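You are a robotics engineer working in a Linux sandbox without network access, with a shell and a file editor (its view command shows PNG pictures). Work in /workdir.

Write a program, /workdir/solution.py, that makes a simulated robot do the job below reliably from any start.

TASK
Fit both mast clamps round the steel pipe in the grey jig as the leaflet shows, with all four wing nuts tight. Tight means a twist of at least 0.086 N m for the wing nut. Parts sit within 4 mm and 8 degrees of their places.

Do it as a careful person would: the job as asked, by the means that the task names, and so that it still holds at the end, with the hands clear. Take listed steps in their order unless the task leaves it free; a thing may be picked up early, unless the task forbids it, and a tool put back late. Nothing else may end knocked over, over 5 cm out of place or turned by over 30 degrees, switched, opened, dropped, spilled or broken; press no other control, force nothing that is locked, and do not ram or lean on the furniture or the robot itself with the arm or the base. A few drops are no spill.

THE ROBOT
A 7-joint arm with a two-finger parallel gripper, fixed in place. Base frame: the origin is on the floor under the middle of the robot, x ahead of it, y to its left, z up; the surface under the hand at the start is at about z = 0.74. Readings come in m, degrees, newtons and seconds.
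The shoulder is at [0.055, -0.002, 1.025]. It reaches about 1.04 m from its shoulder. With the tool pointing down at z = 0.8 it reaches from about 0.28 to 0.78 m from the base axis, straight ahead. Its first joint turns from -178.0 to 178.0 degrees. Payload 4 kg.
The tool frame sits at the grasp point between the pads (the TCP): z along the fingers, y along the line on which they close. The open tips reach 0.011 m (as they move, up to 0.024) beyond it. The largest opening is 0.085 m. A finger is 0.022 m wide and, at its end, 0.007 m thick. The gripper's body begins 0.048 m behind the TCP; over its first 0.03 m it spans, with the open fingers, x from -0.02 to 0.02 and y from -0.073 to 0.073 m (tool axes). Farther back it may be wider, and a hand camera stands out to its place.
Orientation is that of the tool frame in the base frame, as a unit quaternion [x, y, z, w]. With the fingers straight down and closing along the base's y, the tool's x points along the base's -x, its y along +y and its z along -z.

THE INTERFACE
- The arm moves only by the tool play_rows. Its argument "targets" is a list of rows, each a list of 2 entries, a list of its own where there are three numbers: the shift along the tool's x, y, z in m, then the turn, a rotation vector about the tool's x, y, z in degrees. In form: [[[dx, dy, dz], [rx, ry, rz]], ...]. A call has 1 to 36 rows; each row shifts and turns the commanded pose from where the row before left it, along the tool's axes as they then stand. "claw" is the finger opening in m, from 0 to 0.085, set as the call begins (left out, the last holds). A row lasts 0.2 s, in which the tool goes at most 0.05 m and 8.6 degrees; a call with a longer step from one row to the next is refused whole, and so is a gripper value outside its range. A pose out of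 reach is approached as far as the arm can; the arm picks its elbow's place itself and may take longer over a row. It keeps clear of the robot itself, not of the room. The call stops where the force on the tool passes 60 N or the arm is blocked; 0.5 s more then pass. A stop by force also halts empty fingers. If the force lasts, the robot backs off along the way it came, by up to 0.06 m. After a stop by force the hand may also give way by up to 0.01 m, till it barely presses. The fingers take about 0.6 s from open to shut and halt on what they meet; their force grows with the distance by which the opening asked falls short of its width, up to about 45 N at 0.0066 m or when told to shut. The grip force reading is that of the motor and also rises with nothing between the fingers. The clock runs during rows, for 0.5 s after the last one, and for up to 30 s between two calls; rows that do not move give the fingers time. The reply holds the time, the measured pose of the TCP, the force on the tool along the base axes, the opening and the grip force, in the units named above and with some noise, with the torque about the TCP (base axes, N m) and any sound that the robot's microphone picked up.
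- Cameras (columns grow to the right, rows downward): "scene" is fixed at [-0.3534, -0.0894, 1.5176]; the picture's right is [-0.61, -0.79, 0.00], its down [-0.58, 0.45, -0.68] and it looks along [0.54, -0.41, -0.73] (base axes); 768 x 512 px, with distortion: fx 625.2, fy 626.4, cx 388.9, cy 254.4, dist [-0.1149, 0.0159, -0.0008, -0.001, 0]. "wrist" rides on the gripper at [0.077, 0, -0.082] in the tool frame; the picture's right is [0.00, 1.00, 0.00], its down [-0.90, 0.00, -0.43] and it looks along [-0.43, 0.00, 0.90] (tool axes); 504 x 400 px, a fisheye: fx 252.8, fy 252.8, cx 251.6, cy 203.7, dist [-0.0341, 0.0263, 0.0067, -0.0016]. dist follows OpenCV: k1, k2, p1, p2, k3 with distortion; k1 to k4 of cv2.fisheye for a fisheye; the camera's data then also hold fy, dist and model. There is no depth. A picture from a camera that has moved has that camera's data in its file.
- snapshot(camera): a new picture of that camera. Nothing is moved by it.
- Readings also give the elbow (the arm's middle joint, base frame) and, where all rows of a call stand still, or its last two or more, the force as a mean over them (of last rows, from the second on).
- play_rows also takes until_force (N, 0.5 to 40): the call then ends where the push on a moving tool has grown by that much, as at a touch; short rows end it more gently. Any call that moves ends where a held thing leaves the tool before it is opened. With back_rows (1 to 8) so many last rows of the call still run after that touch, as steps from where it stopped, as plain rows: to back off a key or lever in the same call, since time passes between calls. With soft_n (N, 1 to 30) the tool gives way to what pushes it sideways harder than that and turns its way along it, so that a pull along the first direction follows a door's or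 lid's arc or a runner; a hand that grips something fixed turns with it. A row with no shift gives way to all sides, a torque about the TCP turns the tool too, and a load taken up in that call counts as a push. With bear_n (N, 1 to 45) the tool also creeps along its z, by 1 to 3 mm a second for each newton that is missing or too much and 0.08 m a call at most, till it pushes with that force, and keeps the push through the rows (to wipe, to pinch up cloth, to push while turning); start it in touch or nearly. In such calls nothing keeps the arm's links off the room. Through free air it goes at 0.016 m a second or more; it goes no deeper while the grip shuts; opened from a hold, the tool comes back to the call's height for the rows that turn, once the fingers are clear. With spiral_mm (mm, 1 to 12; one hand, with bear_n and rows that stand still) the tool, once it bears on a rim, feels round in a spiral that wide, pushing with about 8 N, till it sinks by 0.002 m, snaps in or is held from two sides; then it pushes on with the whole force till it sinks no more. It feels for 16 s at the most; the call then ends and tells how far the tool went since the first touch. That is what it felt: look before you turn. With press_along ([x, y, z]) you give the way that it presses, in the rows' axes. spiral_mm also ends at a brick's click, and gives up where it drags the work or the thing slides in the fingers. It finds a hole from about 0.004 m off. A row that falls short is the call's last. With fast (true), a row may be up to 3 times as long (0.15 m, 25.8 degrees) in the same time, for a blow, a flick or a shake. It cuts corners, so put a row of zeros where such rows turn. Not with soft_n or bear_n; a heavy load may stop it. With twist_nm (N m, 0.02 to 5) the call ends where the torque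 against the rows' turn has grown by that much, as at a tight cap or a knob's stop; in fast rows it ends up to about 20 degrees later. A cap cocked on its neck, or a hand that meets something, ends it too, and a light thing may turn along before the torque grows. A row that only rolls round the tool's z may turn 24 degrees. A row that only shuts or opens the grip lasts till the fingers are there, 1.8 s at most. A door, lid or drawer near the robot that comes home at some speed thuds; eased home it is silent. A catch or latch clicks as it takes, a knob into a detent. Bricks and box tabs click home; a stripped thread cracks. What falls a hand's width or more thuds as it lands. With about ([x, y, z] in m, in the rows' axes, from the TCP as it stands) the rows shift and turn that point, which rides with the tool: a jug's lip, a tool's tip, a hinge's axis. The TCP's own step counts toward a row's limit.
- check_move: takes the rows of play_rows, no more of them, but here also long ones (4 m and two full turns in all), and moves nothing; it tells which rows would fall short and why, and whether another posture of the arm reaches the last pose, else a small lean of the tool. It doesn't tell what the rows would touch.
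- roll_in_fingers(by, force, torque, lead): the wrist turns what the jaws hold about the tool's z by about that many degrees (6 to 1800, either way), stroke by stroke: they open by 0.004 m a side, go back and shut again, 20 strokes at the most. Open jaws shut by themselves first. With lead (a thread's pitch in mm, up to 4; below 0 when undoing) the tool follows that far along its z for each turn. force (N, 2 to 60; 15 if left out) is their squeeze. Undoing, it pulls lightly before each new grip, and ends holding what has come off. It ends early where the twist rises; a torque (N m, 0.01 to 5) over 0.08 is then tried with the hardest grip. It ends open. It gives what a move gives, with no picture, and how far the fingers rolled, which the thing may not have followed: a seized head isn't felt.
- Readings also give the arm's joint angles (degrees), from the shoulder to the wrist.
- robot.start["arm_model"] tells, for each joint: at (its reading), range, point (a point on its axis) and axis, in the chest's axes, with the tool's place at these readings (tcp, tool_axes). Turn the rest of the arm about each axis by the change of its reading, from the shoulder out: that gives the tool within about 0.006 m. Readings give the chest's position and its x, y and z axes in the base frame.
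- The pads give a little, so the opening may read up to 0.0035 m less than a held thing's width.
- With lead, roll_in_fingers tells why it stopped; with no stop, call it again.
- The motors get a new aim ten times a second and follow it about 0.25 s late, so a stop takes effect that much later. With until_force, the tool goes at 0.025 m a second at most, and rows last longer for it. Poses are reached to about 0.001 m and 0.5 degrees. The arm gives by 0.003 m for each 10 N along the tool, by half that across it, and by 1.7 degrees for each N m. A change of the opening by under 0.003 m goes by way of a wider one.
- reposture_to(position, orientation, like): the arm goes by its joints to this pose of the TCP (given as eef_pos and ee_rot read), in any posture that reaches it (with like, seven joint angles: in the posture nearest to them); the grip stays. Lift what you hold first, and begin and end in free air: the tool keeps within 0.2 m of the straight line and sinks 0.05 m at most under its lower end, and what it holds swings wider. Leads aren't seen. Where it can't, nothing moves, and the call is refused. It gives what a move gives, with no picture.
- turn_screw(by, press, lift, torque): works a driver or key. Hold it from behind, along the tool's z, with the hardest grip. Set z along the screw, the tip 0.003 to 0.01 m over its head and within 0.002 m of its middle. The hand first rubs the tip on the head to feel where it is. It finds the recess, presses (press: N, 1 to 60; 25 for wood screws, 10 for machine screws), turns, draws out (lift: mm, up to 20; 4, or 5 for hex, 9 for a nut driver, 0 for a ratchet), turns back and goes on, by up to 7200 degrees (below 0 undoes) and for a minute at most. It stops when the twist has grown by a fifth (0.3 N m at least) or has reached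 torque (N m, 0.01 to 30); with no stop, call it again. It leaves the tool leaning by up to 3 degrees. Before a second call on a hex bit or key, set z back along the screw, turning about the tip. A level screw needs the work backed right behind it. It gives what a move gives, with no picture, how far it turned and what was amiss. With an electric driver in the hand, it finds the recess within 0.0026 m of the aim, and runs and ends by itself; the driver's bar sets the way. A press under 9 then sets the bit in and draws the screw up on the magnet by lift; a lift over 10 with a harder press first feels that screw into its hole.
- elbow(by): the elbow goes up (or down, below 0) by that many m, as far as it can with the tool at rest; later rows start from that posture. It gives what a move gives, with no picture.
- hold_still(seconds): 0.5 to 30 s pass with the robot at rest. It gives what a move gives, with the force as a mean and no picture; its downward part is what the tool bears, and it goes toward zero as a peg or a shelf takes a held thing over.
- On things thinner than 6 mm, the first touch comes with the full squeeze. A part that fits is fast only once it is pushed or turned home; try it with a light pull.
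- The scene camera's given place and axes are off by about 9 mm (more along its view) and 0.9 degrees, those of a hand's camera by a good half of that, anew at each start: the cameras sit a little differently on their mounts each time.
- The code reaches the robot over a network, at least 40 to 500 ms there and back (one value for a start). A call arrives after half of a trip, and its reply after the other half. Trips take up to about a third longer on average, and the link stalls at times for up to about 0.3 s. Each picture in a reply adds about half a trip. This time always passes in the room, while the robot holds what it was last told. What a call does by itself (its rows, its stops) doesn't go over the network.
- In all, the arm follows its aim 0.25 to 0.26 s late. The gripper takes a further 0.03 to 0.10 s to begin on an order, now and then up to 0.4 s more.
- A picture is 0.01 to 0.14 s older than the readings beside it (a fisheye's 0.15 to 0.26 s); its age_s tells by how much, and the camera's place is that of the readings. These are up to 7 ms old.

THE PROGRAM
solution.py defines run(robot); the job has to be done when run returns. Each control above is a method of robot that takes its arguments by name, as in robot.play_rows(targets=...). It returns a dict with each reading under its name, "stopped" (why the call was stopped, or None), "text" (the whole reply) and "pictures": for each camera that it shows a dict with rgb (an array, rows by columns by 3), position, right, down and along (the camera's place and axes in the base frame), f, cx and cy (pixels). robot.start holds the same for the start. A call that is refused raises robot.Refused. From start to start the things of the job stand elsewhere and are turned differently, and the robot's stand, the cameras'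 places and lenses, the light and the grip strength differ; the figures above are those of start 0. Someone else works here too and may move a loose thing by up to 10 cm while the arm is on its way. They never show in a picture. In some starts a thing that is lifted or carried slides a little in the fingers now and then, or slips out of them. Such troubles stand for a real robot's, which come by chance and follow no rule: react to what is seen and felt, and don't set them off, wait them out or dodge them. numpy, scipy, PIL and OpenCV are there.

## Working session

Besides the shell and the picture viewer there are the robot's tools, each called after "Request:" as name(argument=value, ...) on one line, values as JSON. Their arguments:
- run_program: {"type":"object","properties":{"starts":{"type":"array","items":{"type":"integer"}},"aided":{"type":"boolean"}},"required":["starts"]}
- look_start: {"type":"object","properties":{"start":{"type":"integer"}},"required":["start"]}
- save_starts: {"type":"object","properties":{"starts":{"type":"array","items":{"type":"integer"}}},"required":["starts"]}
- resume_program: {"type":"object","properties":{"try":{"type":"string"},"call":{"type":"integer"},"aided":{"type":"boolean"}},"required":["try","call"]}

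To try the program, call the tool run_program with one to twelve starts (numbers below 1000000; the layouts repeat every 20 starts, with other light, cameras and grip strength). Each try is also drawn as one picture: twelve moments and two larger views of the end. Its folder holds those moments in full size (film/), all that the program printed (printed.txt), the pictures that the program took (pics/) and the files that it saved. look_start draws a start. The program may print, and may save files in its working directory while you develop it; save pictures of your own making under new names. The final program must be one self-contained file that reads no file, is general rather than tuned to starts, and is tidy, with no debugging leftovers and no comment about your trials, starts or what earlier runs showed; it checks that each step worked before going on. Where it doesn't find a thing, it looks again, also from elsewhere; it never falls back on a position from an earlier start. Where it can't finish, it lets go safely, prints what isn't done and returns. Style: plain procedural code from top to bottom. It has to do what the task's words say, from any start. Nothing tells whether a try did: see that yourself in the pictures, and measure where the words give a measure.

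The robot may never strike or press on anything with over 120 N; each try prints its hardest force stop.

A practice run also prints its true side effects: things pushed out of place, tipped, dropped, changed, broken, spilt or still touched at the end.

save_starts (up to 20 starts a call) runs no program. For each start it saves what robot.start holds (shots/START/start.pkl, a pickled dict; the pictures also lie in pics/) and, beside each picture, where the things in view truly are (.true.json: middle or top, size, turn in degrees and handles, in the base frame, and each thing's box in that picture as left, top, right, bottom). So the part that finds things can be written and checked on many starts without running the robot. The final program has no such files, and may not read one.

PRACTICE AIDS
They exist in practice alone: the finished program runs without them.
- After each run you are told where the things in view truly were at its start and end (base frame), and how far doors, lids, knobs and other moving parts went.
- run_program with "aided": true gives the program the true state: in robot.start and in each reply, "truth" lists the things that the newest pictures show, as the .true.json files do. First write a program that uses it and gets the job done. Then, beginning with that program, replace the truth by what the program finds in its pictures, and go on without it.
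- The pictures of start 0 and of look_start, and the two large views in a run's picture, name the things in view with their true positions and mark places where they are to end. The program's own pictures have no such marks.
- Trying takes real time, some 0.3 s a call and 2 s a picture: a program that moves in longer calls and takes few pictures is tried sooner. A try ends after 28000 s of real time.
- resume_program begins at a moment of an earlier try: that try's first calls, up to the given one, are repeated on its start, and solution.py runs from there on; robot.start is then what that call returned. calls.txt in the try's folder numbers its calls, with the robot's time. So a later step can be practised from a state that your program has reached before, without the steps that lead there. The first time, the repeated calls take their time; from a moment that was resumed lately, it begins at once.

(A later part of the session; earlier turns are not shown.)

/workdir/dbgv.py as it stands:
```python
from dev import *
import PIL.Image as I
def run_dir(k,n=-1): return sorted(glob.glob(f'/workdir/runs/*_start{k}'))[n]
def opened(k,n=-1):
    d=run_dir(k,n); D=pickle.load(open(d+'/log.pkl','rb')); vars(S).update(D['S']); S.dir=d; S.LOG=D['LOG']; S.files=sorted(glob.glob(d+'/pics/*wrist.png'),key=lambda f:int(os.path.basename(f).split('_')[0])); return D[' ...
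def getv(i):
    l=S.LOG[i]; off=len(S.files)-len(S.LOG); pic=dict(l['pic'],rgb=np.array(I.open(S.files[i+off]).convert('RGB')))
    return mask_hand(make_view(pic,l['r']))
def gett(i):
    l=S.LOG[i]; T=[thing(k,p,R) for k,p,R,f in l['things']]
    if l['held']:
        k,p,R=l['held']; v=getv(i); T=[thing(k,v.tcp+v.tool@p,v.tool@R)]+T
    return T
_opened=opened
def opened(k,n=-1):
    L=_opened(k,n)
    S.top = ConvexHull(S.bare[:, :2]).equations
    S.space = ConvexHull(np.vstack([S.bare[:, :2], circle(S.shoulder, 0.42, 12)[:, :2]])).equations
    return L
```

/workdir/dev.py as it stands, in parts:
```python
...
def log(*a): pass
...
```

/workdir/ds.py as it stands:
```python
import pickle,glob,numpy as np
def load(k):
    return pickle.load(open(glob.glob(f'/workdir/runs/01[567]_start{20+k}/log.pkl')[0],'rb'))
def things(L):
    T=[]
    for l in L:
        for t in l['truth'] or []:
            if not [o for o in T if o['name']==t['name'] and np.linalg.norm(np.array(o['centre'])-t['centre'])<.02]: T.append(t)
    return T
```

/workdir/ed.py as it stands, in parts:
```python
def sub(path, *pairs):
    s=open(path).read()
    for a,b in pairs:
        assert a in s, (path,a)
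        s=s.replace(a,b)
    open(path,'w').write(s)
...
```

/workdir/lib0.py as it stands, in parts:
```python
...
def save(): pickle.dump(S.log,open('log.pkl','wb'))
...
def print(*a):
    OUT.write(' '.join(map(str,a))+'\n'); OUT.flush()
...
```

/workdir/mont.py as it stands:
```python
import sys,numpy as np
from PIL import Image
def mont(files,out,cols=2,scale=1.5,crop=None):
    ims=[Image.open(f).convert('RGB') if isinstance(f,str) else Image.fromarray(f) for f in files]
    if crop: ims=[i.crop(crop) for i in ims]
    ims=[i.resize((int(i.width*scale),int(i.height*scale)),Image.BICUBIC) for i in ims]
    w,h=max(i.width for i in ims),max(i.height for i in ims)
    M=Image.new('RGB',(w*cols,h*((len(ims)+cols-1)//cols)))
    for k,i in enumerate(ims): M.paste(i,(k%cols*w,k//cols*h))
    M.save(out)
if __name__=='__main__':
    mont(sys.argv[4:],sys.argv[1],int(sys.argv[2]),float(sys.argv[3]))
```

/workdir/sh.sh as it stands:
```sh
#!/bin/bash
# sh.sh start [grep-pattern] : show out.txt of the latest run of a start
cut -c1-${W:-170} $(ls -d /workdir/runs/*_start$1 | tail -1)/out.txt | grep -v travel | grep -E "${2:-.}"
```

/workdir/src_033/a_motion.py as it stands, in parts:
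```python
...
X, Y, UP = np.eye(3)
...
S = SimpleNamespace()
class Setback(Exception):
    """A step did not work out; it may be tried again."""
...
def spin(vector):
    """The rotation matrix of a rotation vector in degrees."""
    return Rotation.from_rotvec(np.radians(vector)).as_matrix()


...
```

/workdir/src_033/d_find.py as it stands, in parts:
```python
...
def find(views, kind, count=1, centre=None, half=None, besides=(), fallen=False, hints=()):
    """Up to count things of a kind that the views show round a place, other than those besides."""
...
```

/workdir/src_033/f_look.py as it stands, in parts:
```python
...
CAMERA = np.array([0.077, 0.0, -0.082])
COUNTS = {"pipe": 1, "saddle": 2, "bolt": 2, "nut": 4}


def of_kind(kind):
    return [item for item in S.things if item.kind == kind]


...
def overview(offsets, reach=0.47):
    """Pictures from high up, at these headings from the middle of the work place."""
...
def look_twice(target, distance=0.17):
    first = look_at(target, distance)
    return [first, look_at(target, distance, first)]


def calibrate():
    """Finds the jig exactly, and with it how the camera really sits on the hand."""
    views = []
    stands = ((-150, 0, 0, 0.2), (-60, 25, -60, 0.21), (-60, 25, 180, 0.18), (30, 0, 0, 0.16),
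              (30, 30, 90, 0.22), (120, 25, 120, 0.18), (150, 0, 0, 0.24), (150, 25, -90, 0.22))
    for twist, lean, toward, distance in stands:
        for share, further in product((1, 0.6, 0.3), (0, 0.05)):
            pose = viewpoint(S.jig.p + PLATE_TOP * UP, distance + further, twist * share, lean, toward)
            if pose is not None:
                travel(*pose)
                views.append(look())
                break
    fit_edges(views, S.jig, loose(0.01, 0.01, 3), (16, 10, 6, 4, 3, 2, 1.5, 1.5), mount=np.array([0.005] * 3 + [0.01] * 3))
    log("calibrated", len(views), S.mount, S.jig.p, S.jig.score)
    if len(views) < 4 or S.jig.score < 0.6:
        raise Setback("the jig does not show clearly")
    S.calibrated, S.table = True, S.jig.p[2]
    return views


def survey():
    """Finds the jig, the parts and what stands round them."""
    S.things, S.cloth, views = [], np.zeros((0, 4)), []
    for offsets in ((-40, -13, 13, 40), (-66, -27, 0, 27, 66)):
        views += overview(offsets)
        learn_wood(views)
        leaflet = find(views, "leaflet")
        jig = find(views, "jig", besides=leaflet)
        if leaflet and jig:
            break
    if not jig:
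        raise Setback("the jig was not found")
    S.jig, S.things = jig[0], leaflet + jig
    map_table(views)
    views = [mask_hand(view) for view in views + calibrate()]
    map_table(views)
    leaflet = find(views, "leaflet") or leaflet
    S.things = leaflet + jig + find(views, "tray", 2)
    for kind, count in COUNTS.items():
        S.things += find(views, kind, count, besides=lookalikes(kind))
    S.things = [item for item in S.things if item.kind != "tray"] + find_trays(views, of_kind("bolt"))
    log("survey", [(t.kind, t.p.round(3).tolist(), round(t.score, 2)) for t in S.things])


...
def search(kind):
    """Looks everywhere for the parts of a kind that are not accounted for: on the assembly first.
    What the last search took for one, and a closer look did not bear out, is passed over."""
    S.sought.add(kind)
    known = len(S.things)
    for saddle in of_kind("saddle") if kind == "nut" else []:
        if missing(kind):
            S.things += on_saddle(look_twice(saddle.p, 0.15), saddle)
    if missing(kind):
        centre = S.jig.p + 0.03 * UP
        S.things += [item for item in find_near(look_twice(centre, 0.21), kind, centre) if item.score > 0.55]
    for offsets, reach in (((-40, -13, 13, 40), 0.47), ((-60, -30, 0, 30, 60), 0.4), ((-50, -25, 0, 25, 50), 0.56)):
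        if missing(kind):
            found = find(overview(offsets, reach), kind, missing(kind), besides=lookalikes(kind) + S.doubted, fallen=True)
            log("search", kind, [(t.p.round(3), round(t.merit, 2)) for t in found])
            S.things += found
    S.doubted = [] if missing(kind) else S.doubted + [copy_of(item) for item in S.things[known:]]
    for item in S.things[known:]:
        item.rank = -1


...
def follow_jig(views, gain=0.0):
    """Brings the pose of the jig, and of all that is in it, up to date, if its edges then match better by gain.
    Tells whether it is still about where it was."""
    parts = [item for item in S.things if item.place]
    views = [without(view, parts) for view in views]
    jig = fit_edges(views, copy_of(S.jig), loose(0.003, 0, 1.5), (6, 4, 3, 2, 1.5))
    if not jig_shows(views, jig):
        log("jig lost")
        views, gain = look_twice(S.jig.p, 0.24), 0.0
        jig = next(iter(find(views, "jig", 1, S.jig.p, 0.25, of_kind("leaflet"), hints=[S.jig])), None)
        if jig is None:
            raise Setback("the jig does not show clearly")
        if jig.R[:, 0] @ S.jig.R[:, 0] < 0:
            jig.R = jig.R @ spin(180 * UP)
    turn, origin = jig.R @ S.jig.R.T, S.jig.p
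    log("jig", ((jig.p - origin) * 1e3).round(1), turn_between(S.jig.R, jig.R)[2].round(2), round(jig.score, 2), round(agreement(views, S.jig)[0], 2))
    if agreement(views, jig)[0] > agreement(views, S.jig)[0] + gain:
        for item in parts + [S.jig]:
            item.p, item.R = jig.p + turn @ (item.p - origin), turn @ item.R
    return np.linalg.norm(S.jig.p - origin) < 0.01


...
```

Request:
run_program(starts=[45,62,67,70,78,46,47,52], aided=true)

```text
start 45: the program ran to its end; ended at 2009 s after 1114 calls; force stops 0; side effects: none; picture: runs/034_start45/film.png
truly, at the start (base frame, m): grey clamp jig middle [0.749, 0.036, 0.773], turned -70.0 degrees; short steel pipe middle [0.804, 0.296, 0.77], turned -86.0 degrees; u-bolt middle [0.7, 0.34, 0.758], turned -176.0 degrees; pipe saddle middle [0.84, -0.237, 0.756], turned 33.0 degrees; u-bolt middle [0.708, 0.237, 0.758], turned -176.0 degrees; pipe saddle middle [0.856, -0.378, 0.754], turned 100.0 degrees; wing nut middle [0.612, -0.316, 0.75], turned 134.0 degrees; wing nut middle [0.683, -0.162, 0.75], turned 21.0 degrees; wing nut middle [0.601, -0.263, 0.75], turned -165.0 degrees; wing nut middle [0.646, -0.395, 0.75], turned 76.0 degrees
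truly, at the end (base frame, m): grey clamp jig middle [0.658, 0.035, 0.773], turned -65.0 degrees; short steel pipe middle [0.657, 0.036, 0.784], turned -65.0 degrees; u-bolt middle [0.68, -0.012, 0.79], turned -66.0 degrees; pipe saddle middle [0.635, 0.082, 0.807], turned 115.0 degrees; u-bolt middle [0.635, 0.082, 0.79], turned 114.0 degrees; pipe saddle middle [0.679, -0.012, 0.807], turned 115.0 degrees; wing nut middle [0.661, 0.094, 0.829], turned 156.0 degrees; wing nut middle [0.653, -0.024, 0.828], turned -171.0 degrees; wing nut middle [0.609, 0.07, 0.829], turned 38.0 degrees; wing nut middle [0.705, -0.001, 0.829], turned -177.0 degrees; red pipe tray middle [0.75, 0.292, 0.749], turned -86.0 degrees
Setback: the jig does not show clearly
Setback: a move was stopped: stopped in row 22: the held thing left the tool; the commanded pose is now the measured one
Setback: a move was stopped: the held thing left the tool
Setback: the held thing left the tool
Setback: a move was stopped: the held thing left the tool
Both clamps are fitted and tight.

start 62: the program ran to its end; ended at 2174 s after 1069 calls; force stops 0; side effects: none; picture: runs/034_start62/film.png
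truly, at the start (base frame, m): grey clamp jig middle [0.52, -0.143, 0.773], turned 154.0 degrees; short steel pipe middle [0.695, 0.194, 0.77], turned -84.0 degrees; u-bolt middle [0.59, 0.235, 0.758], turned -174.0 degrees; pipe saddle middle [0.709, -0.105, 0.752], turned 23.0 degrees; u-bolt middle [0.6, 0.132, 0.758], turned -174.0 degrees; pipe saddle middle [0.463, -0.358, 0.752], turned 157.0 degrees; wing nut middle [0.628, 0.017, 0.75], turned -124.0 degrees; wing nut middle [0.525, -0.277, 0.75], turned 127.0 degrees; wing nut middle [0.788, -0.442, 0.75], turned -105.0 degrees; wing nut middle [0.557, -0.529, 0.75], turned 1.0 degrees
truly, at the end (base frame, m): grey clamp jig middle [0.52, -0.143, 0.773], turned 154.0 degrees; short steel pipe middle [0.519, -0.143, 0.784], turned -26.0 degrees; u-bolt middle [0.567, -0.166, 0.79], turned 154.0 degrees; pipe saddle middle [0.567, -0.166, 0.807], turned 154.0 degrees; u-bolt middle [0.473, -0.12, 0.79], turned 153.0 degrees; pipe saddle middle [0.473, -0.12, 0.807], turned 154.0 degrees; wing nut middle [0.486, -0.096, 0.828], turned 113.0 degrees; wing nut middle [0.46, -0.147, 0.829], turned 155.0 degrees; wing nut middle [0.579, -0.141, 0.829], turned -141.0 degrees; wing nut middle [0.554, -0.192, 0.828], turned 172.0 degrees; red saddle tray middle [0.658, -0.38, 0.746], turned -90.0 degrees; mast clamps leaflet middle [0.884, -0.168, 0.873], turned -92.0 degrees
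Setback: a move was stopped: the held thing left the tool
Setback: a move was stopped: the held thing left the tool
Setback: a move was stopped: the held thing left the tool
Setback: the held thing left the tool
Both clamps are fitted and tight.

start 67: the program ran to its end; ended at 1776 s after 960 calls; force stops 0; side effects: none; picture: runs/034_start67/film.png
truly, at the start (base frame, m): grey clamp jig middle [0.558, -0.081, 0.773], turned -173.0 degrees; short steel pipe middle [0.708, 0.222, 0.77], turned -91.0 degrees; u-bolt middle [0.608, 0.275, 0.758], turned 179.0 degrees; pipe saddle middle [0.756, -0.335, 0.756], turned 154.0 degrees; u-bolt middle [0.607, 0.171, 0.758], turned 179.0 degrees; pipe saddle middle [0.49, -0.323, 0.752], turned -142.0 degrees; wing nut middle [0.499, 0.047, 0.75], turned -27.0 degrees; wing nut middle [0.491, -0.217, 0.75], turned 14.0 degrees; wing nut middle [0.737, -0.141, 0.75], turned -121.0 degrees; wing nut middle [0.655, -0.367, 0.754], turned 11.0 degrees; red pipe tray middle [0.654, 0.222, 0.749], turned -91.0 degrees; teal t-shirt middle [0.777, 0.469, 0.777]
truly, at the end (base frame, m): grey clamp jig middle [0.558, -0.081, 0.773], turned -173.0 degrees; short steel pipe middle [0.558, -0.081, 0.784], turned -173.0 degrees; u-bolt middle [0.506, -0.087, 0.79], turned -173.0 degrees; pipe saddle middle [0.507, -0.087, 0.807], turned 7.0 degrees; u-bolt middle [0.61, -0.074, 0.79], turned 7.0 degrees; pipe saddle middle [0.61, -0.074, 0.807], turned -173.0 degrees; wing nut middle [0.606, -0.044, 0.827], turned 27.0 degrees; wing nut middle [0.613, -0.101, 0.83], turned -51.0 degrees; wing nut middle [0.503, -0.058, 0.828], turned 19.0 degrees; wing nut middle [0.509, -0.114, 0.83],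 turned 130.0 degrees; red saddle tray middle [0.671, -0.327, 0.746], turned -92.0 degrees; mast clamps leaflet middle [0.892, -0.055, 0.873], turned -91.0 degrees
Setback: a move was stopped: the held thing left the tool
Setback: a move was stopped: the held thing left the tool
Setback: a move was stopped: the held thing left the tool
Setback: the held thing left the tool
Both clamps are fitted and tight.

start 70: the program ran to its end; ended at 2231 s after 1285 calls; force stops 0; side effects: none; picture: runs/034_start70/film.png
truly, at the start (base frame, m): grey clamp jig middle [0.591, -0.089, 0.773], turned 0.0 degrees; short steel pipe middle [0.672, 0.115, 0.77], turned -86.0 degrees; u-bolt middle [0.567, 0.16, 0.758], turned -176.0 degrees; pipe saddle middle [0.469, -0.253, 0.752], turned 42.0 degrees; u-bolt middle [0.575, 0.056, 0.758], turned -176.0 degrees; pipe saddle middle [0.677, -0.299, 0.752], turned -81.0 degrees; wing nut middle [0.576, -0.281, 0.75], turned -17.0 degrees; wing nut middle [0.426, -0.519, 0.75], turned 174.0 degrees; wing nut middle [0.466, -0.467, 0.75], turned 109.0 degrees; wing nut middle [0.572, -0.575, 0.75], turned 137.0 degrees; red pipe tray middle [0.617, 0.111, 0.749], turned -86.0 degrees
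truly, at the end (base frame, m): grey clamp jig middle [0.591, -0.089, 0.773], turned 0.0 degrees; short steel pipe middle [0.591, -0.089, 0.784], turned 180.0 degrees; u-bolt middle [0.539, -0.089, 0.79], turned 179.0 degrees; pipe saddle middle [0.643, -0.089, 0.807], turned 180.0 degrees; u-bolt middle [0.643, -0.089, 0.79], turned -1.0 degrees; pipe saddle middle [0.539, -0.088, 0.807], turned 180.0 degrees; wing nut middle [0.643, -0.06, 0.828], turned -17.0 degrees; wing nut middle [0.539, -0.06, 0.828], turned -19.0 degrees; wing nut middle [0.643, -0.117, 0.829], turned 136.0 degrees; wing nut middle [0.539, -0.117, 0.829], turned -117.0 degrees; red pipe tray middle [0.617, 0.111, 0.749], turned -86.0 degrees; mast clamps leaflet middle [0.848, -0.155, 0.873], turned -90.0 degrees; red saddle tray middle [0.627, -0.434, 0.746], turned -90.0 degrees
Setback: a move was stopped: the held thing left the tool
Setback: a move was stopped: stopped in row 7: the held thing left the tool; the commanded pose is now the measured one
Setback: a move was stopped: stopped in row 1: the held thing left the tool; the commanded pose is now the measured one
Setback: a move was stopped: stopped in row 14: the held thing left the tool; the commanded pose is now the measured one
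Setback: a move was stopped: the held thing left the tool
Setback: the nut is not where it was
Setback: a move was stopped: the held thing left the tool
Setback: the held thing left the tool
Both clamps are fitted and tight.

start 78: the program ran to its end; ended at 3000 s after 1588 calls; force stops 0; side effects: none; picture: runs/034_start78/film.png
truly, at the start (base frame, m): grey clamp jig middle [0.593, -0.128, 0.773], turned -90.0 degrees; short steel pipe middle [0.642, 0.185, 0.77], turned -79.0 degrees; u-bolt middle [0.533, 0.217, 0.758], turned -169.0 degrees; pipe saddle middle [0.403, -0.372, 0.752], turned 31.0 degrees; u-bolt middle [0.553, 0.115, 0.758], turned -169.0 degrees; pipe saddle middle [0.623, -0.456, 0.756], turned 88.0 degrees; wing nut middle [0.522, 0.013, 0.75], turned 30.0 degrees; wing nut middle [0.76, -0.327, 0.75], turned 4.0 degrees; wing nut middle [0.47, -0.266, 0.75], turned 45.0 degrees; wing nut middle [0.482, -0.382, 0.75], turned 16.0 degrees; red saddle tray middle [0.608, -0.38, 0.746], turned -90.0 degrees; mast clamps leaflet middle [0.825, -0.06, 0.873], turned -89.0 degrees
truly, at the end (base frame, m): grey clamp jig middle [0.593, -0.128, 0.773], turned -90.0 degrees; short steel pipe middle [0.593, -0.128, 0.784], turned -90.0 degrees; u-bolt middle [0.593, -0.18, 0.79], turned 90.0 degrees; pipe saddle middle [0.592, -0.076, 0.807], turned -90.0 degrees; u-bolt middle [0.593, -0.076, 0.79], turned 90.0 degrees; pipe saddle middle [0.593, -0.18, 0.807], turned 90.0 degrees; wing nut middle [0.562, -0.076, 0.827], turned -123.0 degrees; wing nut middle [0.629, -0.1, 0.764], turned 106.0 degrees; wing nut middle [0.619, -0.076, 0.83], turned 147.0 degrees; wing nut middle [0.565, -0.181, 0.829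], turned -135.0 degrees; red saddle tray middle [0.608, -0.38, 0.746], turned -90.0 degrees
Setback: a move was stopped: the held thing left the tool
Setback: the saddle is not where it was
Setback: a move was stopped: the held thing left the tool
Setback: a move was stopped: the held thing left the tool
Setback: the held thing left the tool
Setback: the nut is not where it was
Setback: a nut was not found
Setback: a nut was not found
Setback: a nut was not found
Setback: a nut was not found
Setback: a nut was not found
Setback: a nut was not found
Setback: a nut was not found
Setback: a nut was not found
Setback: a nut was not found
Setback: a nut was not found
Not done: run a wing nut down; tighten a wing nut; make sure that a wing nut is still tight; look the assembly over

start 46: the program ran to its end; ended at 1618 s after 965 calls; force stops 0; side effects: none; picture: runs/034_start46/film.png
truly, at the start (base frame, m): grey clamp jig middle [0.546, -0.083, 0.773], turned -167.0 degrees; short steel pipe middle [0.513, 0.145, 0.764], turned -82.0 degrees; u-bolt middle [0.612, 0.342, 0.758], turned -180.0 degrees; pipe saddle middle [0.675, -0.291, 0.756], turned -90.0 degrees; u-bolt middle [0.612, 0.238, 0.758], turned -180.0 degrees; pipe saddle middle [0.467, -0.338, 0.752], turned -41.0 degrees; wing nut middle [0.69, -0.376, 0.754], turned 150.0 degrees; wing nut middle [0.555, -0.446, 0.75], turned -135.0 degrees; wing nut middle [0.62, -0.355, 0.754], turned 69.0 degrees; wing nut middle [0.754, -0.136, 0.75], turned -65.0 degrees; red saddle tray middle [0.66, -0.286, 0.746], turned -86.0 degrees
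truly, at the end (base frame, m): grey clamp jig middle [0.546, -0.083, 0.773], turned -167.0 degrees; short steel pipe middle [0.547, -0.083, 0.784], turned -167.0 degrees; u-bolt middle [0.495, -0.095, 0.79], turned -168.0 degrees; pipe saddle middle [0.495, -0.094, 0.807], turned -167.0 degrees; u-bolt middle [0.596, -0.071, 0.79], turned 13.0 degrees; pipe saddle middle [0.597, -0.071, 0.807], turned 13.0 degrees; wing nut middle [0.501, -0.121, 0.829], turned -136.0 degrees; wing nut middle [0.603, -0.098, 0.829], turned 66.0 degrees; wing nut middle [0.59, -0.042, 0.828], turned 172.0 degrees; wing nut middle [0.489, -0.066, 0.828], turned 163.0 degrees; red saddle tray middle [0.66, -0.286, 0.746], turned -86.0 degrees; mast clamps leaflet middle [0.894, 0.041, 0.873], turned -86.0 degrees
Setback: a move was stopped: the held thing left the tool
Setback: the nut is not where it was
Setback: a move was stopped: the held thing left the tool
Setback: the held thing left the tool
Both clamps are fitted and tight.

start 47: the program ran to its end; ended at 3819 s after 1702 calls; force stops 0; side effects: none; picture: runs/034_start47/film.png
truly, at the start (base frame, m): grey clamp jig middle [0.558, -0.081, 0.773], turned -173.0 degrees; short steel pipe middle [0.708, 0.222, 0.77], turned -91.0 degrees; u-bolt middle [0.608, 0.275, 0.758], turned 179.0 degrees; pipe saddle middle [0.756, -0.335, 0.756], turned 154.0 degrees; u-bolt middle [0.607, 0.171, 0.758], turned 179.0 degrees; pipe saddle middle [0.49, -0.323, 0.752], turned -142.0 degrees; wing nut middle [0.499, 0.047, 0.75], turned -27.0 degrees; wing nut middle [0.491, -0.217, 0.75], turned 14.0 degrees; wing nut middle [0.737, -0.141, 0.75], turned -121.0 degrees; wing nut middle [0.655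, -0.367, 0.754], turned 11.0 degrees; red saddle tray middle [0.671, -0.327, 0.746], turned -92.0 degrees
truly, at the end (base frame, m): grey clamp jig middle [0.558, -0.081, 0.773], turned -173.0 degrees; short steel pipe middle [0.558, -0.081, 0.784], turned -173.0 degrees; u-bolt middle [0.507, -0.088, 0.79], turned -174.0 degrees; pipe saddle middle [0.506, -0.088, 0.807], turned 7.0 degrees; u-bolt middle [0.61, -0.074, 0.79], turned 6.0 degrees; pipe saddle middle [0.61, -0.074, 0.807], turned -173.0 degrees; wing nut middle [0.606, -0.044, 0.827], turned -121.0 degrees; wing nut middle [0.595, -0.065, 0.822], turned -158.0 degrees; wing nut middle [0.613, -0.1, 0.83], turned -104.0 degrees; wing nut middle [0.503, -0.059, 0.828], turned -124.0 degrees; red pipe tray middle [0.653, 0.222, 0.749], turned -91.0 degrees; mast clamps leaflet middle [0.892, -0.055, 0.873], turned -91.0 degrees
Setback: a move was stopped: the held thing left the tool
Setback: a move was stopped: the held thing left the tool
Setback: a move was stopped: the held thing left the tool
Setback: the held thing left the tool
Setback: the nut is not where it was
Setback: a nut was not found
Setback: a nut was not found
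Setback: a nut was not found
Setback: a nut was not found
Setback: a nut was not found
Setback: a nut was not found
Setback: a nut was not found
Setback: a nut was not found
Setback: a nut was not found
Setback: a nut was not found
Setback: a nut was not found
Setback: a nut was not found
Not done: run a wing nut down; tighten a wing nut; make sure that a wing nut is still tight; look the assembly over

start 52: the program ran to its end; ended at 548 s after 392 calls; force stops 0; side effects: none; picture: runs/034_start52/film.png
truly, at the start (base frame, m): grey clamp jig middle [0.437, 0.195, 0.773], turned -55.0 degrees; short steel pipe middle [0.593, 0.471, 0.77], turned -95.0 degrees; u-bolt middle [0.498, 0.532, 0.758], turned 175.0 degrees; pipe saddle middle [0.625, 0.095, 0.752], turned 22.0 degrees; u-bolt middle [0.488, 0.428, 0.758], turned 175.0 degrees; pipe saddle middle [0.592, -0.14, 0.756], turned -123.0 degrees; wing nut middle [0.64, 0.248, 0.75], turned 27.0 degrees; wing nut middle [0.619, 0.196, 0.75], turned 129.0 degrees; wing nut middle [0.676, -0.063, 0.75], turned -73.0 degrees; wing nut middle [0.572, 0.051, 0.75], turned 85.0 degrees; red saddle tray middle [0.558, -0.08, 0.746], turned -90.0 degrees; blue shorts middle [0.682, -0.309, 0.772]
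truly, at the end (base frame, m): grey clamp jig middle [0.381, 0.213, 0.773], turned -55.0 degrees; short steel pipe middle [0.593, 0.471, 0.77], turned -95.0 degrees; u-bolt middle [0.498, 0.532, 0.758], turned 175.0 degrees; pipe saddle middle [0.625, 0.095, 0.752], turned 22.0 degrees; u-bolt middle [0.488, 0.428, 0.758], turned 175.0 degrees; pipe saddle middle [0.592, -0.14, 0.756], turned -123.0 degrees; wing nut middle [0.64, 0.248, 0.75], turned 27.0 degrees; wing nut middle [0.619, 0.196, 0.75], turned 129.0 degrees; wing nut middle [0.676, -0.063, 0.75], turned -73.0 degrees; wing nut middle [0.572, 0.051, 0.75], turned 85.0 degrees; red saddle tray middle [0.558, -0.08, 0.746], turned -90.0 degrees; mast clamps leaflet middle [0.796, 0.297, 0.873], turned -96.0 degrees
Setback: the jig does not show clearly
Setback: the jig was not found
Setback: the jig was not found
Setback: the jig was not found
Setback: the jig was not found
Setback: the jig was not found
Setback: the jig was not found
Setback: the jig was not found
Setback: the jig was not found
Setback: the jig was not found
Setback: the jig was not found
Setback: the jig was not found
Not done: find the jig and the parts; set a U-bolt into the jig; lay the pipe into the U-bolts; set a saddle on a U-bolt; run a wing nut down; tighten a wing nut; make sure that a wing nut is still tight; look the assembly over
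```

```bash
cd /workdir; ./sh.sh 52 | head -20; cat > t34.py <<'E'
from dbgv import *
L=_opened=None
import dbgv
L=dbgv._opened(52)
for i in range(0,24):
    T=[t for t in L[i]['truth'] if 'jig' in t['name']]
    print(i,T and T[0]['centre'],np.round(L[i]['r']['eef_pos'],2),L[i]['mount'].round(3))
off=len(S.files)-len(S.LOG)
ims=[np.array(I.open(S.files[i+off]).convert('RGB')) for i in (1,2,3,4,11,12,13,14,15)]
I.fromarray(np.vstack([np.hstack(ims[k:k+3]) for k in (0,3,6)])).save('m.png')
E
python t34.py
```

```text
0 p-1 ## survey ()
63 p10 calibrated 7 [-0.0001 -0.0281 -0.112  -0.0098  0.0005  0.0018] [0.4351 0.1914 0.7614] 0.05480955445962308
63 p10 SETBACK the jig does not show clearly
67 p10 ## survey ()
104 p19 SETBACK the jig was not found
111 p19 ## survey ()
148 p28 SETBACK the jig was not found
155 p28 ## survey ()
195 p37 SETBACK the jig was not found
202 p37 ## survey ()
236 p46 SETBACK the jig was not found
243 p46 ## survey ()
280 p55 SETBACK the jig was not found
287 p55 ## survey ()
324 p64 SETBACK the jig was not found
331 p64 ## survey ()
368 p73 SETBACK the jig was not found
375 p73 ## survey ()
413 p82 SETBACK the jig was not found
420 p82 ## survey ()
0 [0.437, 0.195, 0.773] [ 0.52 -0.08  1.02] [ 0.   -0.03 -0.11  0.    0.    0.  ]
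1 [0.437, 0.195, 0.773] [0.51 0.14 1.02] [ 0.   -0.03 -0.11  0.    0.    0.  ]
2 [0.437, 0.195, 0.773] [0.4  0.32 1.02] [ 0.   -0.03 -0.11  0.    0.    0.  ]
3 [0.437, 0.195, 0.773] [0.22 0.44 1.02] [ 0.   -0.03 -0.11  0.    0.    0.  ]
4 [0.381, 0.213, 0.773] [0.46 0.24 0.87] [ 0.   -0.03 -0.11  0.    0.    0.  ]
5 [0.381, 0.213, 0.773] [0.45 0.19 0.88] [ 0.   -0.03 -0.11  0.    0.    0.  ]
6 [0.381, 0.213, 0.773] [0.41 0.16 0.88] [ 0.   -0.03 -0.11  0.    0.    0.  ]
7 [0.381, 0.213, 0.773] [0.38 0.22 0.88] [ 0.   -0.03 -0.11  0.    0.    0.  ]
8 [0.381, 0.213, 0.773] [0.44 0.19 0.86] [ 0.   -0.03 -0.11  0.    0.    0.  ]
9 [0.381, 0.213, 0.773] [0.48 0.2  0.91] [ 0.   -0.03 -0.11  0.    0.    0.  ]
10 [0.381, 0.213, 0.773] [0.48 0.11 0.85] [ 0.   -0.03 -0.11  0.    0.    0.  ]
11 [0.381, 0.213, 0.773] [ 0.52 -0.08  1.02] [-0.   -0.03 -0.11 -0.01  0.    0.  ]
12 [0.381, 0.213, 0.773] [0.51 0.14 1.02] [-0.   -0.03 -0.11 -0.01  0.    0.  ]
13 [0.381, 0.213, 0.773] [0.4  0.32 1.02] [-0.   -0.03 -0.11 -0.01  0.    0.  ]
14 [0.381, 0.213, 0.773] [0.22 0.44 1.02] [-0.   -0.03 -0.11 -0.01  0.    0.  ]
15 [0.381, 0.213, 0.773] [0.01 0.47 1.02] [-0.   -0.03 -0.11 -0.01  0.    0.  ]
16 [0.381, 0.213, 0.773] [0.31 0.4  1.02] [-0.   -0.03 -0.11 -0.01  0.    0.  ]
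17 [0.381, 0.213, 0.773] [0.46 0.24 1.02] [-0.   -0.03 -0.11 -0.01  0.    0.  ]
18 [0.381, 0.213, 0.773] [0.53 0.03 1.02] [-0.   -0.03 -0.11 -0.01  0.    0.  ]
19 [0.381, 0.213, 0.773] [ 0.44 -0.27  1.02] [-0.   -0.03 -0.11 -0.01  0.    0.  ]
20 [0.381, 0.213, 0.773] [ 0.52 -0.08  1.02] [-0.   -0.03 -0.11 -0.01  0.    0.  ]
21 [0.381, 0.213, 0.773] [0.51 0.14 1.02] [-0.   -0.03 -0.11 -0.01  0.    0.  ]
22 [0.381, 0.213, 0.773] [0.4  0.32 1.02] [-0.   -0.03 -0.11 -0.01  0.    0.  ]
23 [0.381, 0.213, 0.773] [0.22 0.44 1.02] [-0.   -0.03 -0.11 -0.01  0.    0.  ]
```

View /workdir/m.png

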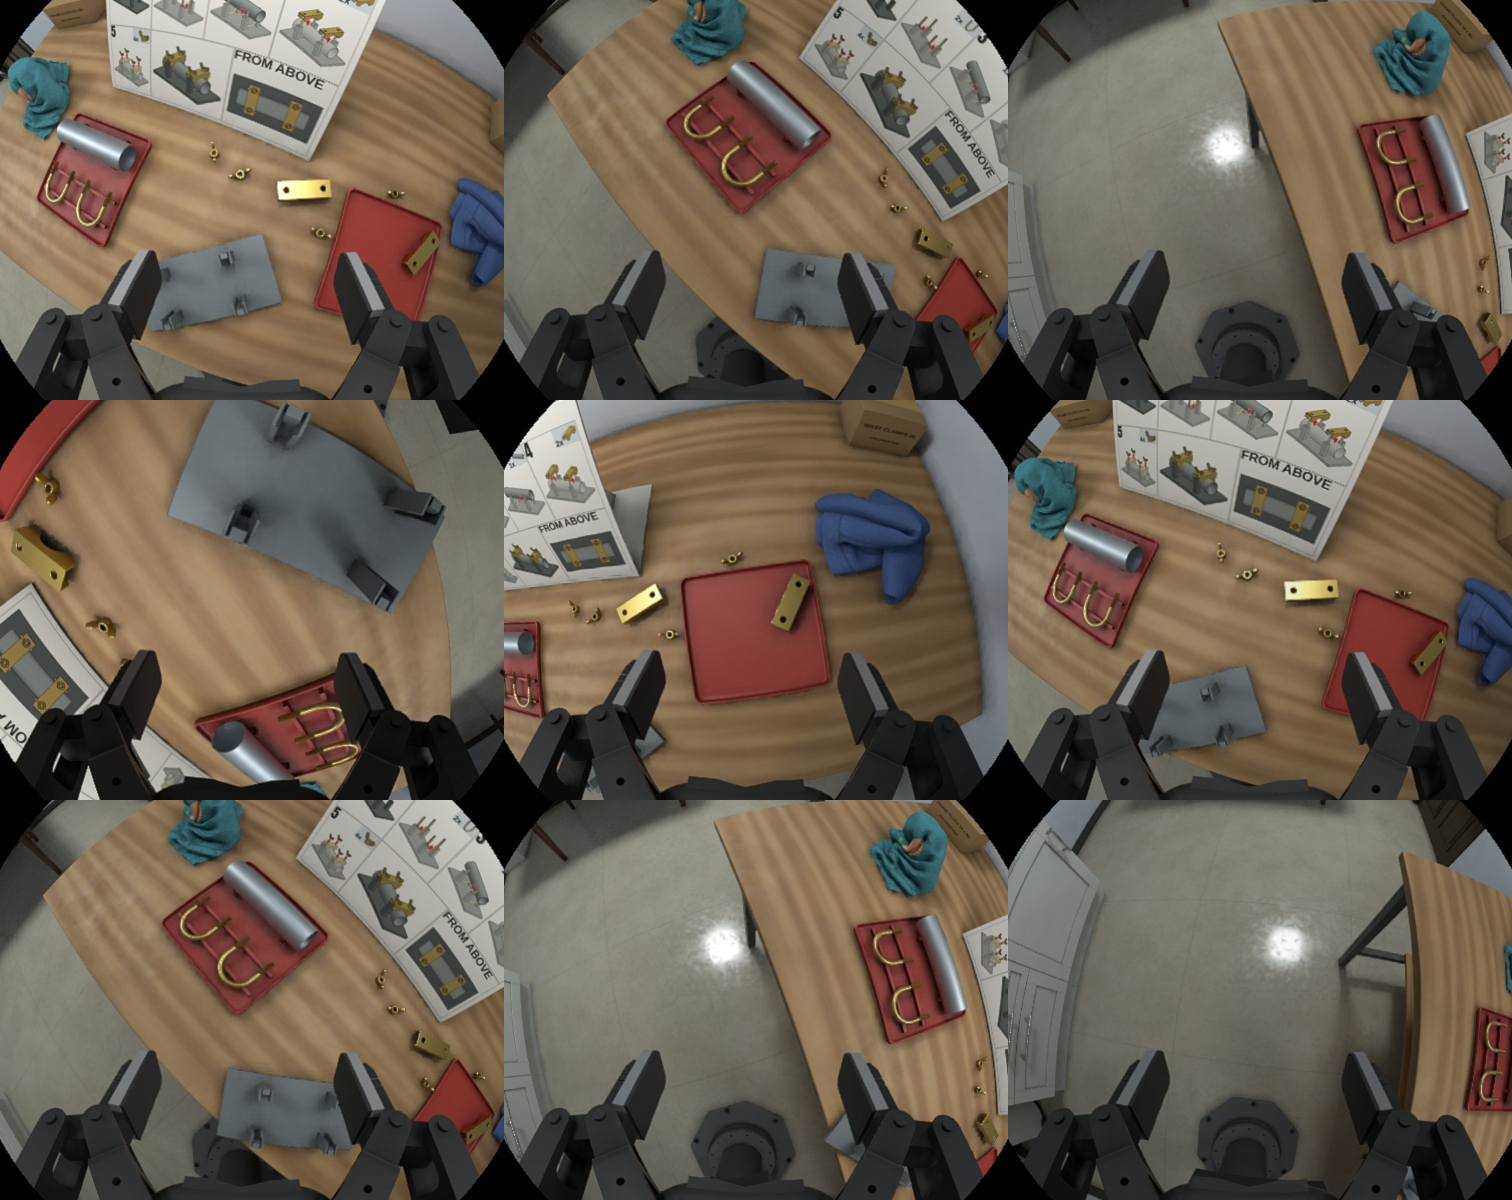

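```bash
cd /workdir && cat > moves.py <<'E'
import glob,pickle,numpy as np,sys
np.set_printoptions(precision=3,suppress=True)
n=0
for f in sorted(glob.glob('/workdir/runs/0*_start*/log.pkl')):
    try: L=pickle.load(open(f,'rb'))['LOG']
    except Exception: continue
    if not L or not isinstance(L[0],dict) or not L[0].get('truth'): continue
    n+=1; last={}
    for i,l in enumerate(L):
        for t in l.get('truth') or []:
            if any(k in t['name'] for k in ('jig','tray','leaflet')):
                c=np.array(t['centre'])
                if t['name'] in last and np.linalg.norm(c-last[t['name']][0])>.015:
                    o,y=last[t['name']]; r=lambda p:np.hypot(p[0]-.055,p[1])
                    print(f.split('/')[3],i,t['name'],o[:2],(c-o)[:2],'r %.2f->%.2f'%(r(o),r(c)),'dyaw',t['yaw']-y,'tcp dist %.2f'%np.linalg.norm(np.array(l['r']['eef_pos'])-o), l.get('held') and l['held'][0])
                last[t['name']]=(c,t['yaw'])
print(n)
E
python moves.py; ls *.py | tr '\n' ' '; cat dev.py | head -40
```

```text
022_start21 4 grey clamp jig [ 0.678 -0.095] [-0.015  0.026] r 0.63->0.61 dyaw 0.0 tcp dist 0.11 None
023_start46 4 grey clamp jig [ 0.546 -0.083] [ 0.069 -0.017] r 0.50->0.57 dyaw -3.0 tcp dist 0.10 None
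024_start46 4 grey clamp jig [ 0.546 -0.083] [0.093 0.038] r 0.50->0.59 dyaw -1.0 tcp dist 0.10 None
027_start74 4 grey clamp jig [0.318 0.356] [-0.034  0.044] r 0.44->0.46 dyaw 6.0 tcp dist 0.10 None
034_start45 4 grey clamp jig [0.749 0.036] [-0.091 -0.001] r 0.69->0.60 dyaw 5.0 tcp dist 0.10 None
034_start52 4 grey clamp jig [0.437 0.195] [-0.056  0.018] r 0.43->0.39 dyaw 0.0 tcp dist 0.11 None
83
build.py cal0.py dbgv.py dev.py ds.py e1.py ed.py endstate.py exp1.py exp2.py exp3.py exp4.py exp5.py exp6.py exp7.py exp8.py final.py final_033.py geo.py geo2.py lay.py lay2.py lib0.py meas.py mont.py moves.py nb.py nutlog.py rolls.py show.py slips.py solution.py t1.py t10.py t11.py t11b.py t12.py t13.py t14.py t15.py t16.py t17.py t18.py t19.py t2.py t20.py t21.py t22.py t23.py t24.py t25.py t26.py t27.py t28.py t29.py t3.py t30.py t31.py t32.py t33.py t34.py t4.py t5.py t6.py t7.py t8.py t9.py v1.py vis0.py import glob,os
_src=''.join(open(f).read() for f in sorted(glob.glob('/workdir/src/[a-z]_*.py')))
exec(compile(_src,'solution_parts','exec'))
from ds import *
from mont import mont
np.set_printoptions(suppress=True,precision=2,linewidth=180)
def note(*a): pass
def keep(*a): pass
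def log(*a): pass
def begin(L):
    pic,r=L[0]['pic'],L[0]['r']; S.calibrated=False
    v=make_view(pic,r); S.mount=np.r_[v.axes.T@v.tool@[.077,0,-.082],0,0,0]; learn_arm(pickle.load(open('/workdir/shots/0/start.pkl','rb')))
def mv(l): return mask_hand(make_view(l['pic'],l['r']))
def draw(view,items,scale=3,size=None,edges=None):
    im=cv2.resize(view.lens['rgb'],None,fx=scale,fy=scale,interpolation=cv2.INTER_CUBIC).copy()
    for it in items:
        px=outline(view,it,EDGES[it.kind] if edges is None else edges)[1]
        for q in (px+.5)*scale-.5: cv2.circle(im,tuple(np.round(q).astype(int)),1,(0,255,255),-1)
    if size:
        c=np.round(px.mean(0)*scale).astype(int); im=np.pad(im,((size,size),(size,size),(0,0))); c=np.clip(c,0,[504*scale,400*scale]); im=im[c[1]+size//2:c[1]+size//2+size,c[0]+size//2:c[0]+size//2+size]
    return im
def true_thing(t):
    c=np.array(t['centre']); n=t['name']; y=t.get('yaw',0)
    if 'jig' in n: return thing('jig',[c[0],c[1],.74],spin(y*UP))
    if n=='wing nut': return thing('nut',c-.0095*UP,spin(y*UP))
    if n=='pipe saddle': return thing('saddle',c+.012*UP,spin((y+90)*UP))
    if n=='short steel pipe': return thing('pipe',c,spin(y*UP))
    if n=='u-bolt': z=-heading(y); return thing('bolt',c+.0385*z,np.column_stack([UP,np.cross(z,UP),z]))
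    if 'tray' in n: return thing('pipe tray' if 'pipe' in n else 'tray',[c[0],c[1],.74],spin(y*UP))
def keep_trials(t): S.trials = t
```

```bash
cd /workdir && cat > e1.py <<'E'
from ed import *
sub('src/f_look.py',
('''COUNTS = {"pipe": 1, "saddle": 2, "bolt": 2, "nut": 4}
''','''COUNTS = {"pipe": 1, "saddle": 2, "bolt": 2, "nut": 4}
# Rounds of pictures from high up: the headings from the middle of the work place, and how far out the hand is.
SWEEPS = (((-40, -13, 13, 40), 0.47), ((-60, -30, 0, 30, 60), 0.4), ((-50, -25, 0, 25, 50), 0.56))
'''),
('''def calibrate():
''','''def find_jig():
    """Looks for the jig from close by, round its last known place. Returns it and the views."""
    views = look_twice(S.jig.p, 0.24)
    found = find(views, "jig", 1, S.jig.p, 0.25, of_kind("leaflet"), hints=[S.jig])
    if not found:
        raise Setback("the jig is not where it was")
    if found[0].R[:, 0] @ S.jig.R[:, 0] < 0:
        found[0].R = found[0].R @ spin(180 * UP)
    return found[0], views


def calibrate():
'''),
('''really sits on the hand."""
    views = []
''','''really sits on the hand."""
    jig, views, mount = find_jig()[0], [], S.mount
    log("close", ((jig.p - S.jig.p) * 1e3).round(), round(jig.score, 2), round(jig.merit, 2))
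    S.jig.p, S.jig.R = jig.p, jig.R
'''),
('''S.jig.score < 0.6:
''','''S.jig.score < 0.6:
        S.mount = mount
'''),
('''    for offsets in ((-40, -13, 13, 40), (-66, -27, 0, 27, 66)):
        views += overview(offsets)
''','''    for sweep in SWEEPS:
        views += overview(*sweep)
'''),
('''    for offsets, reach in (((-40, -13, 13, 40), 0.47), ((-60, -30, 0, 30, 60), 0.4), ((-50, -25, 0, 25, 50), 0.56)):
''','''    for sweep in SWEEPS:
'''),
('overview(offsets, reach), kind','overview(*sweep), kind'),
('''        views, gain = look_twice(S.jig.p, 0.24), 0.0
        jig = next(iter(find(views, "jig", 1, S.jig.p, 0.25, of_kind("leaflet"), hints=[S.jig])), None)
        if jig is None:
            raise Setback("the jig does not show clearly")
        if jig.R[:, 0] @ S.jig.R[:, 0] < 0:
            jig.R = jig.R @ spin(180 * UP)
''','''        (jig, views), gain = find_jig(), 0.0
'''))
E
PYTHONPATH=. python e1.py; cat > t35.py <<'E'
from dbgv import *
import dbgv,sys
# uncalibrated close search for the jig in pairs of calibration views
for d in sorted(glob.glob('/workdir/runs/03[234]_start*')+glob.glob('/workdir/runs/02[347]_start[47][46]'))[int(sys.argv[1])::2]:
    k=int(d.split('start')[1]); n=sorted(glob.glob(f'/workdir/runs/*_start{k}')).index(d)
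    L=dbgv._opened(k,n); S.calibrated=False; S.mount=L[0]['mount']; S.things=gett(4); S.jig=of_kind('jig')[0]; S.table=.74
    if len(S.files)<12: continue
    o=d[-12:]
    for a,b in ((4,5),(7,8),(9,10)):
        V=[getv(a),getv(b)]
        f=find(V,'jig',1,S.jig.p,.25,of_kind('leaflet'),hints=[S.jig])
        t=max(S.trials,key=lambda t:t.merit)
        o+=' | %d %s s%.2f m%.2f'%(len(f),((t.p-S.jig.p)*1e3)[:2].round(),t.score,t.merit)
    print(o,flush=True)
E
cat par.sh; (OMP_NUM_THREADS=1 python t35.py 0 > o0.txt & OMP_NUM_THREADS=1 python t35.py 1 > o1.txt; wait); cat o0.txt o1.txt
```

```text
#!/bin/bash
# usage: par.sh script  -> runs layouts 0..19 on 2 cpus
export OMP_NUM_THREADS=1 OPENBLAS_NUM_THREADS=1
python $1 ${2:-0 1 2 3 4 5 6 7 8 9} > o1.txt 2>&1 &
python $1 ${3:-10 11 12 13 14 15 16 17 18 19} > o2.txt 2>&1; wait; cat o1.txt o2.txt
/023_start46 | 1 [ 66. -16.] s0.60 m0.58 | 1 [ 73. -14.] s0.59 m0.57 | 1 [ 73. -14.] s0.65 m0.64
/027_start74 | 0 [-30.  45.] s0.39 m0.37 | 1 [ -65. -195.] s0.44 m0.43 | 1 [-27.  39.] s0.50 m0.48
/032_start43 | 1 [-189. -111.] s0.64 m0.62 | 1 [ 3. -0.] s0.55 m0.54 | 1 [ 6. -5.] s0.54 m0.54
/032_start45 | 1 [-9. -0.] s0.56 m0.55 | 1 [-4.  2.] s0.82 m0.80 | 1 [-10.   4.] s0.75 m0.74
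/032_start66 | 1 [ -43. -182.] s0.41 m0.41 | 0 [ -69. -207.] s0.36 m0.34 | 0 [-0. -2.] s0.23 m0.21
/032_start79 | 1 [ 4. -5.] s0.63 m0.61 | 1 [-0. -6.] s0.57 m0.55 | 1 [-0. -6.] s0.72 m0.70
033_start100 | 1 [-3.  1.] s0.53 m0.52 | 1 [-1.  1.] s0.57 m0.56 | 1 [-1. -1.] s0.51 m0.50
033_start102 | 1 [-9.  2.] s0.52 m0.49 | 1 [-9. -3.] s0.49 m0.46 | 1 [-8. -2.] s0.58 m0.55
033_start104 | 1 [-58.  38.] s0.43 m0.40 | 1 [-47.  40.] s0.48 m0.45 | 1 [-52.  53.] s0.54 m0.52
033_start106 | 1 [ 7. -5.] s0.47 m0.46 | 0 [4. 4.] s0.40 m0.39 | 1 [-8. -3.] s0.47 m0.47
033_start108 | 1 [-7.  1.] s0.66 m0.64 | 1 [2. 0.] s0.65 m0.62 | 1 [2. 7.] s0.56 m0.55
/034_start45 | 1 [-97.   0.] s0.58 m0.57 | 1 [-96.   1.] s0.86 m0.83 | 1 [-102.    2.] s0.74 m0.73
/034_start47 | 1 [-1. -7.] s0.68 m0.66 | 1 [-10.   2.] s0.66 m0.63 | 1 [-12.   2.] s0.58 m0.56
/034_start62 | 1 [-7.  1.] s0.65 m0.62 | 1 [-0. -2.] s0.57 m0.54 | 1 [0. 2.] s0.61 m0.58
/034_start70 | 1 [-10.   1.] s0.53 m0.50 | 1 [4. 3.] s0.54 m0.51 | 1 [1. 7.] s0.52 m0.50
/024_start46 | 1 [92. 44.] s0.56 m0.55 | 1 [97. 42.] s0.79 m0.75 | 1 [96. 42.] s0.80 m0.78
/027_start76 | 1 [-4.  5.] s0.72 m0.70 | 1 [2. 1.] s0.72 m0.70 | 1 [0. 5.] s0.81 m0.80
/032_start44 | 1 [1. 0.] s0.48 m0.47 | 1 [ 2. -0.] s0.50 m0.50 | 1 [ 1. -1.] s0.58 m0.58
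/032_start62 | 1 [-7.  1.] s0.64 m0.62 | 1 [-1. -2.] s0.57 m0.54 | 1 [0. 2.] s0.61 m0.59
/032_start67 | 1 [-207.  -20.] s0.44 m0.42 | 0 [-7. -9.] s0.41 m0.38 | 1 [ -7. -10.] s0.48 m0.46
/032_start83 | 1 [-191. -115.] s0.61 m0.58 | 1 [3. 3.] s0.52 m0.51 | 1 [ 5. -1.] s0.53 m0.53
033_start101 | 1 [ 3. -2.] s0.73 m0.72 | 1 [ 0. -1.] s0.70 m0.69 | 1 [ 1. -4.] s0.80 m0.80
033_start103 | 1 [-1. -4.] s0.61 m0.60 | 1 [-0.  2.] s0.63 m0.62 | 1 [-5.  2.] s0.65 m0.64
033_start105 | 1 [4. 8.] s0.45 m0.44 | 1 [ 2. -2.] s0.66 m0.64 | 1 [10. -0.] s0.64 m0.61
033_start107 | 1 [ 7. 10.] s0.45 m0.44 | 0 [15. -1.] s0.40 m0.39 | 1 [18. -3.] s0.48 m0.46
033_start109 | 1 [-2. -5.] s0.53 m0.52 | 1 [-4.  0.] s0.58 m0.57 | 1 [-6. -0.] s0.65 m0.65
/034_start46 | 1 [-4.  5.] s0.58 m0.57 | 1 [4. 2.] s0.56 m0.55 | 1 [4. 2.] s0.71 m0.70
/034_start52 | 1 [-57.  13.] s0.55 m0.54 | 1 [-58.  19.] s0.59 m0.58 | 1 [-61.  15.] s0.64 m0.64
/034_start67 | 1 [-207.  -20.] s0.44 m0.43 | 0 [-6. -9.] s0.41 m0.38 | 1 [ -7. -10.] s0.47 m0.45
/034_start78 | 1 [-7. -4.] s0.51 m0.49 | 1 [-2. -2.] s0.57 m0.54 | 1 [-4.  2.] s0.63 m0.61
```

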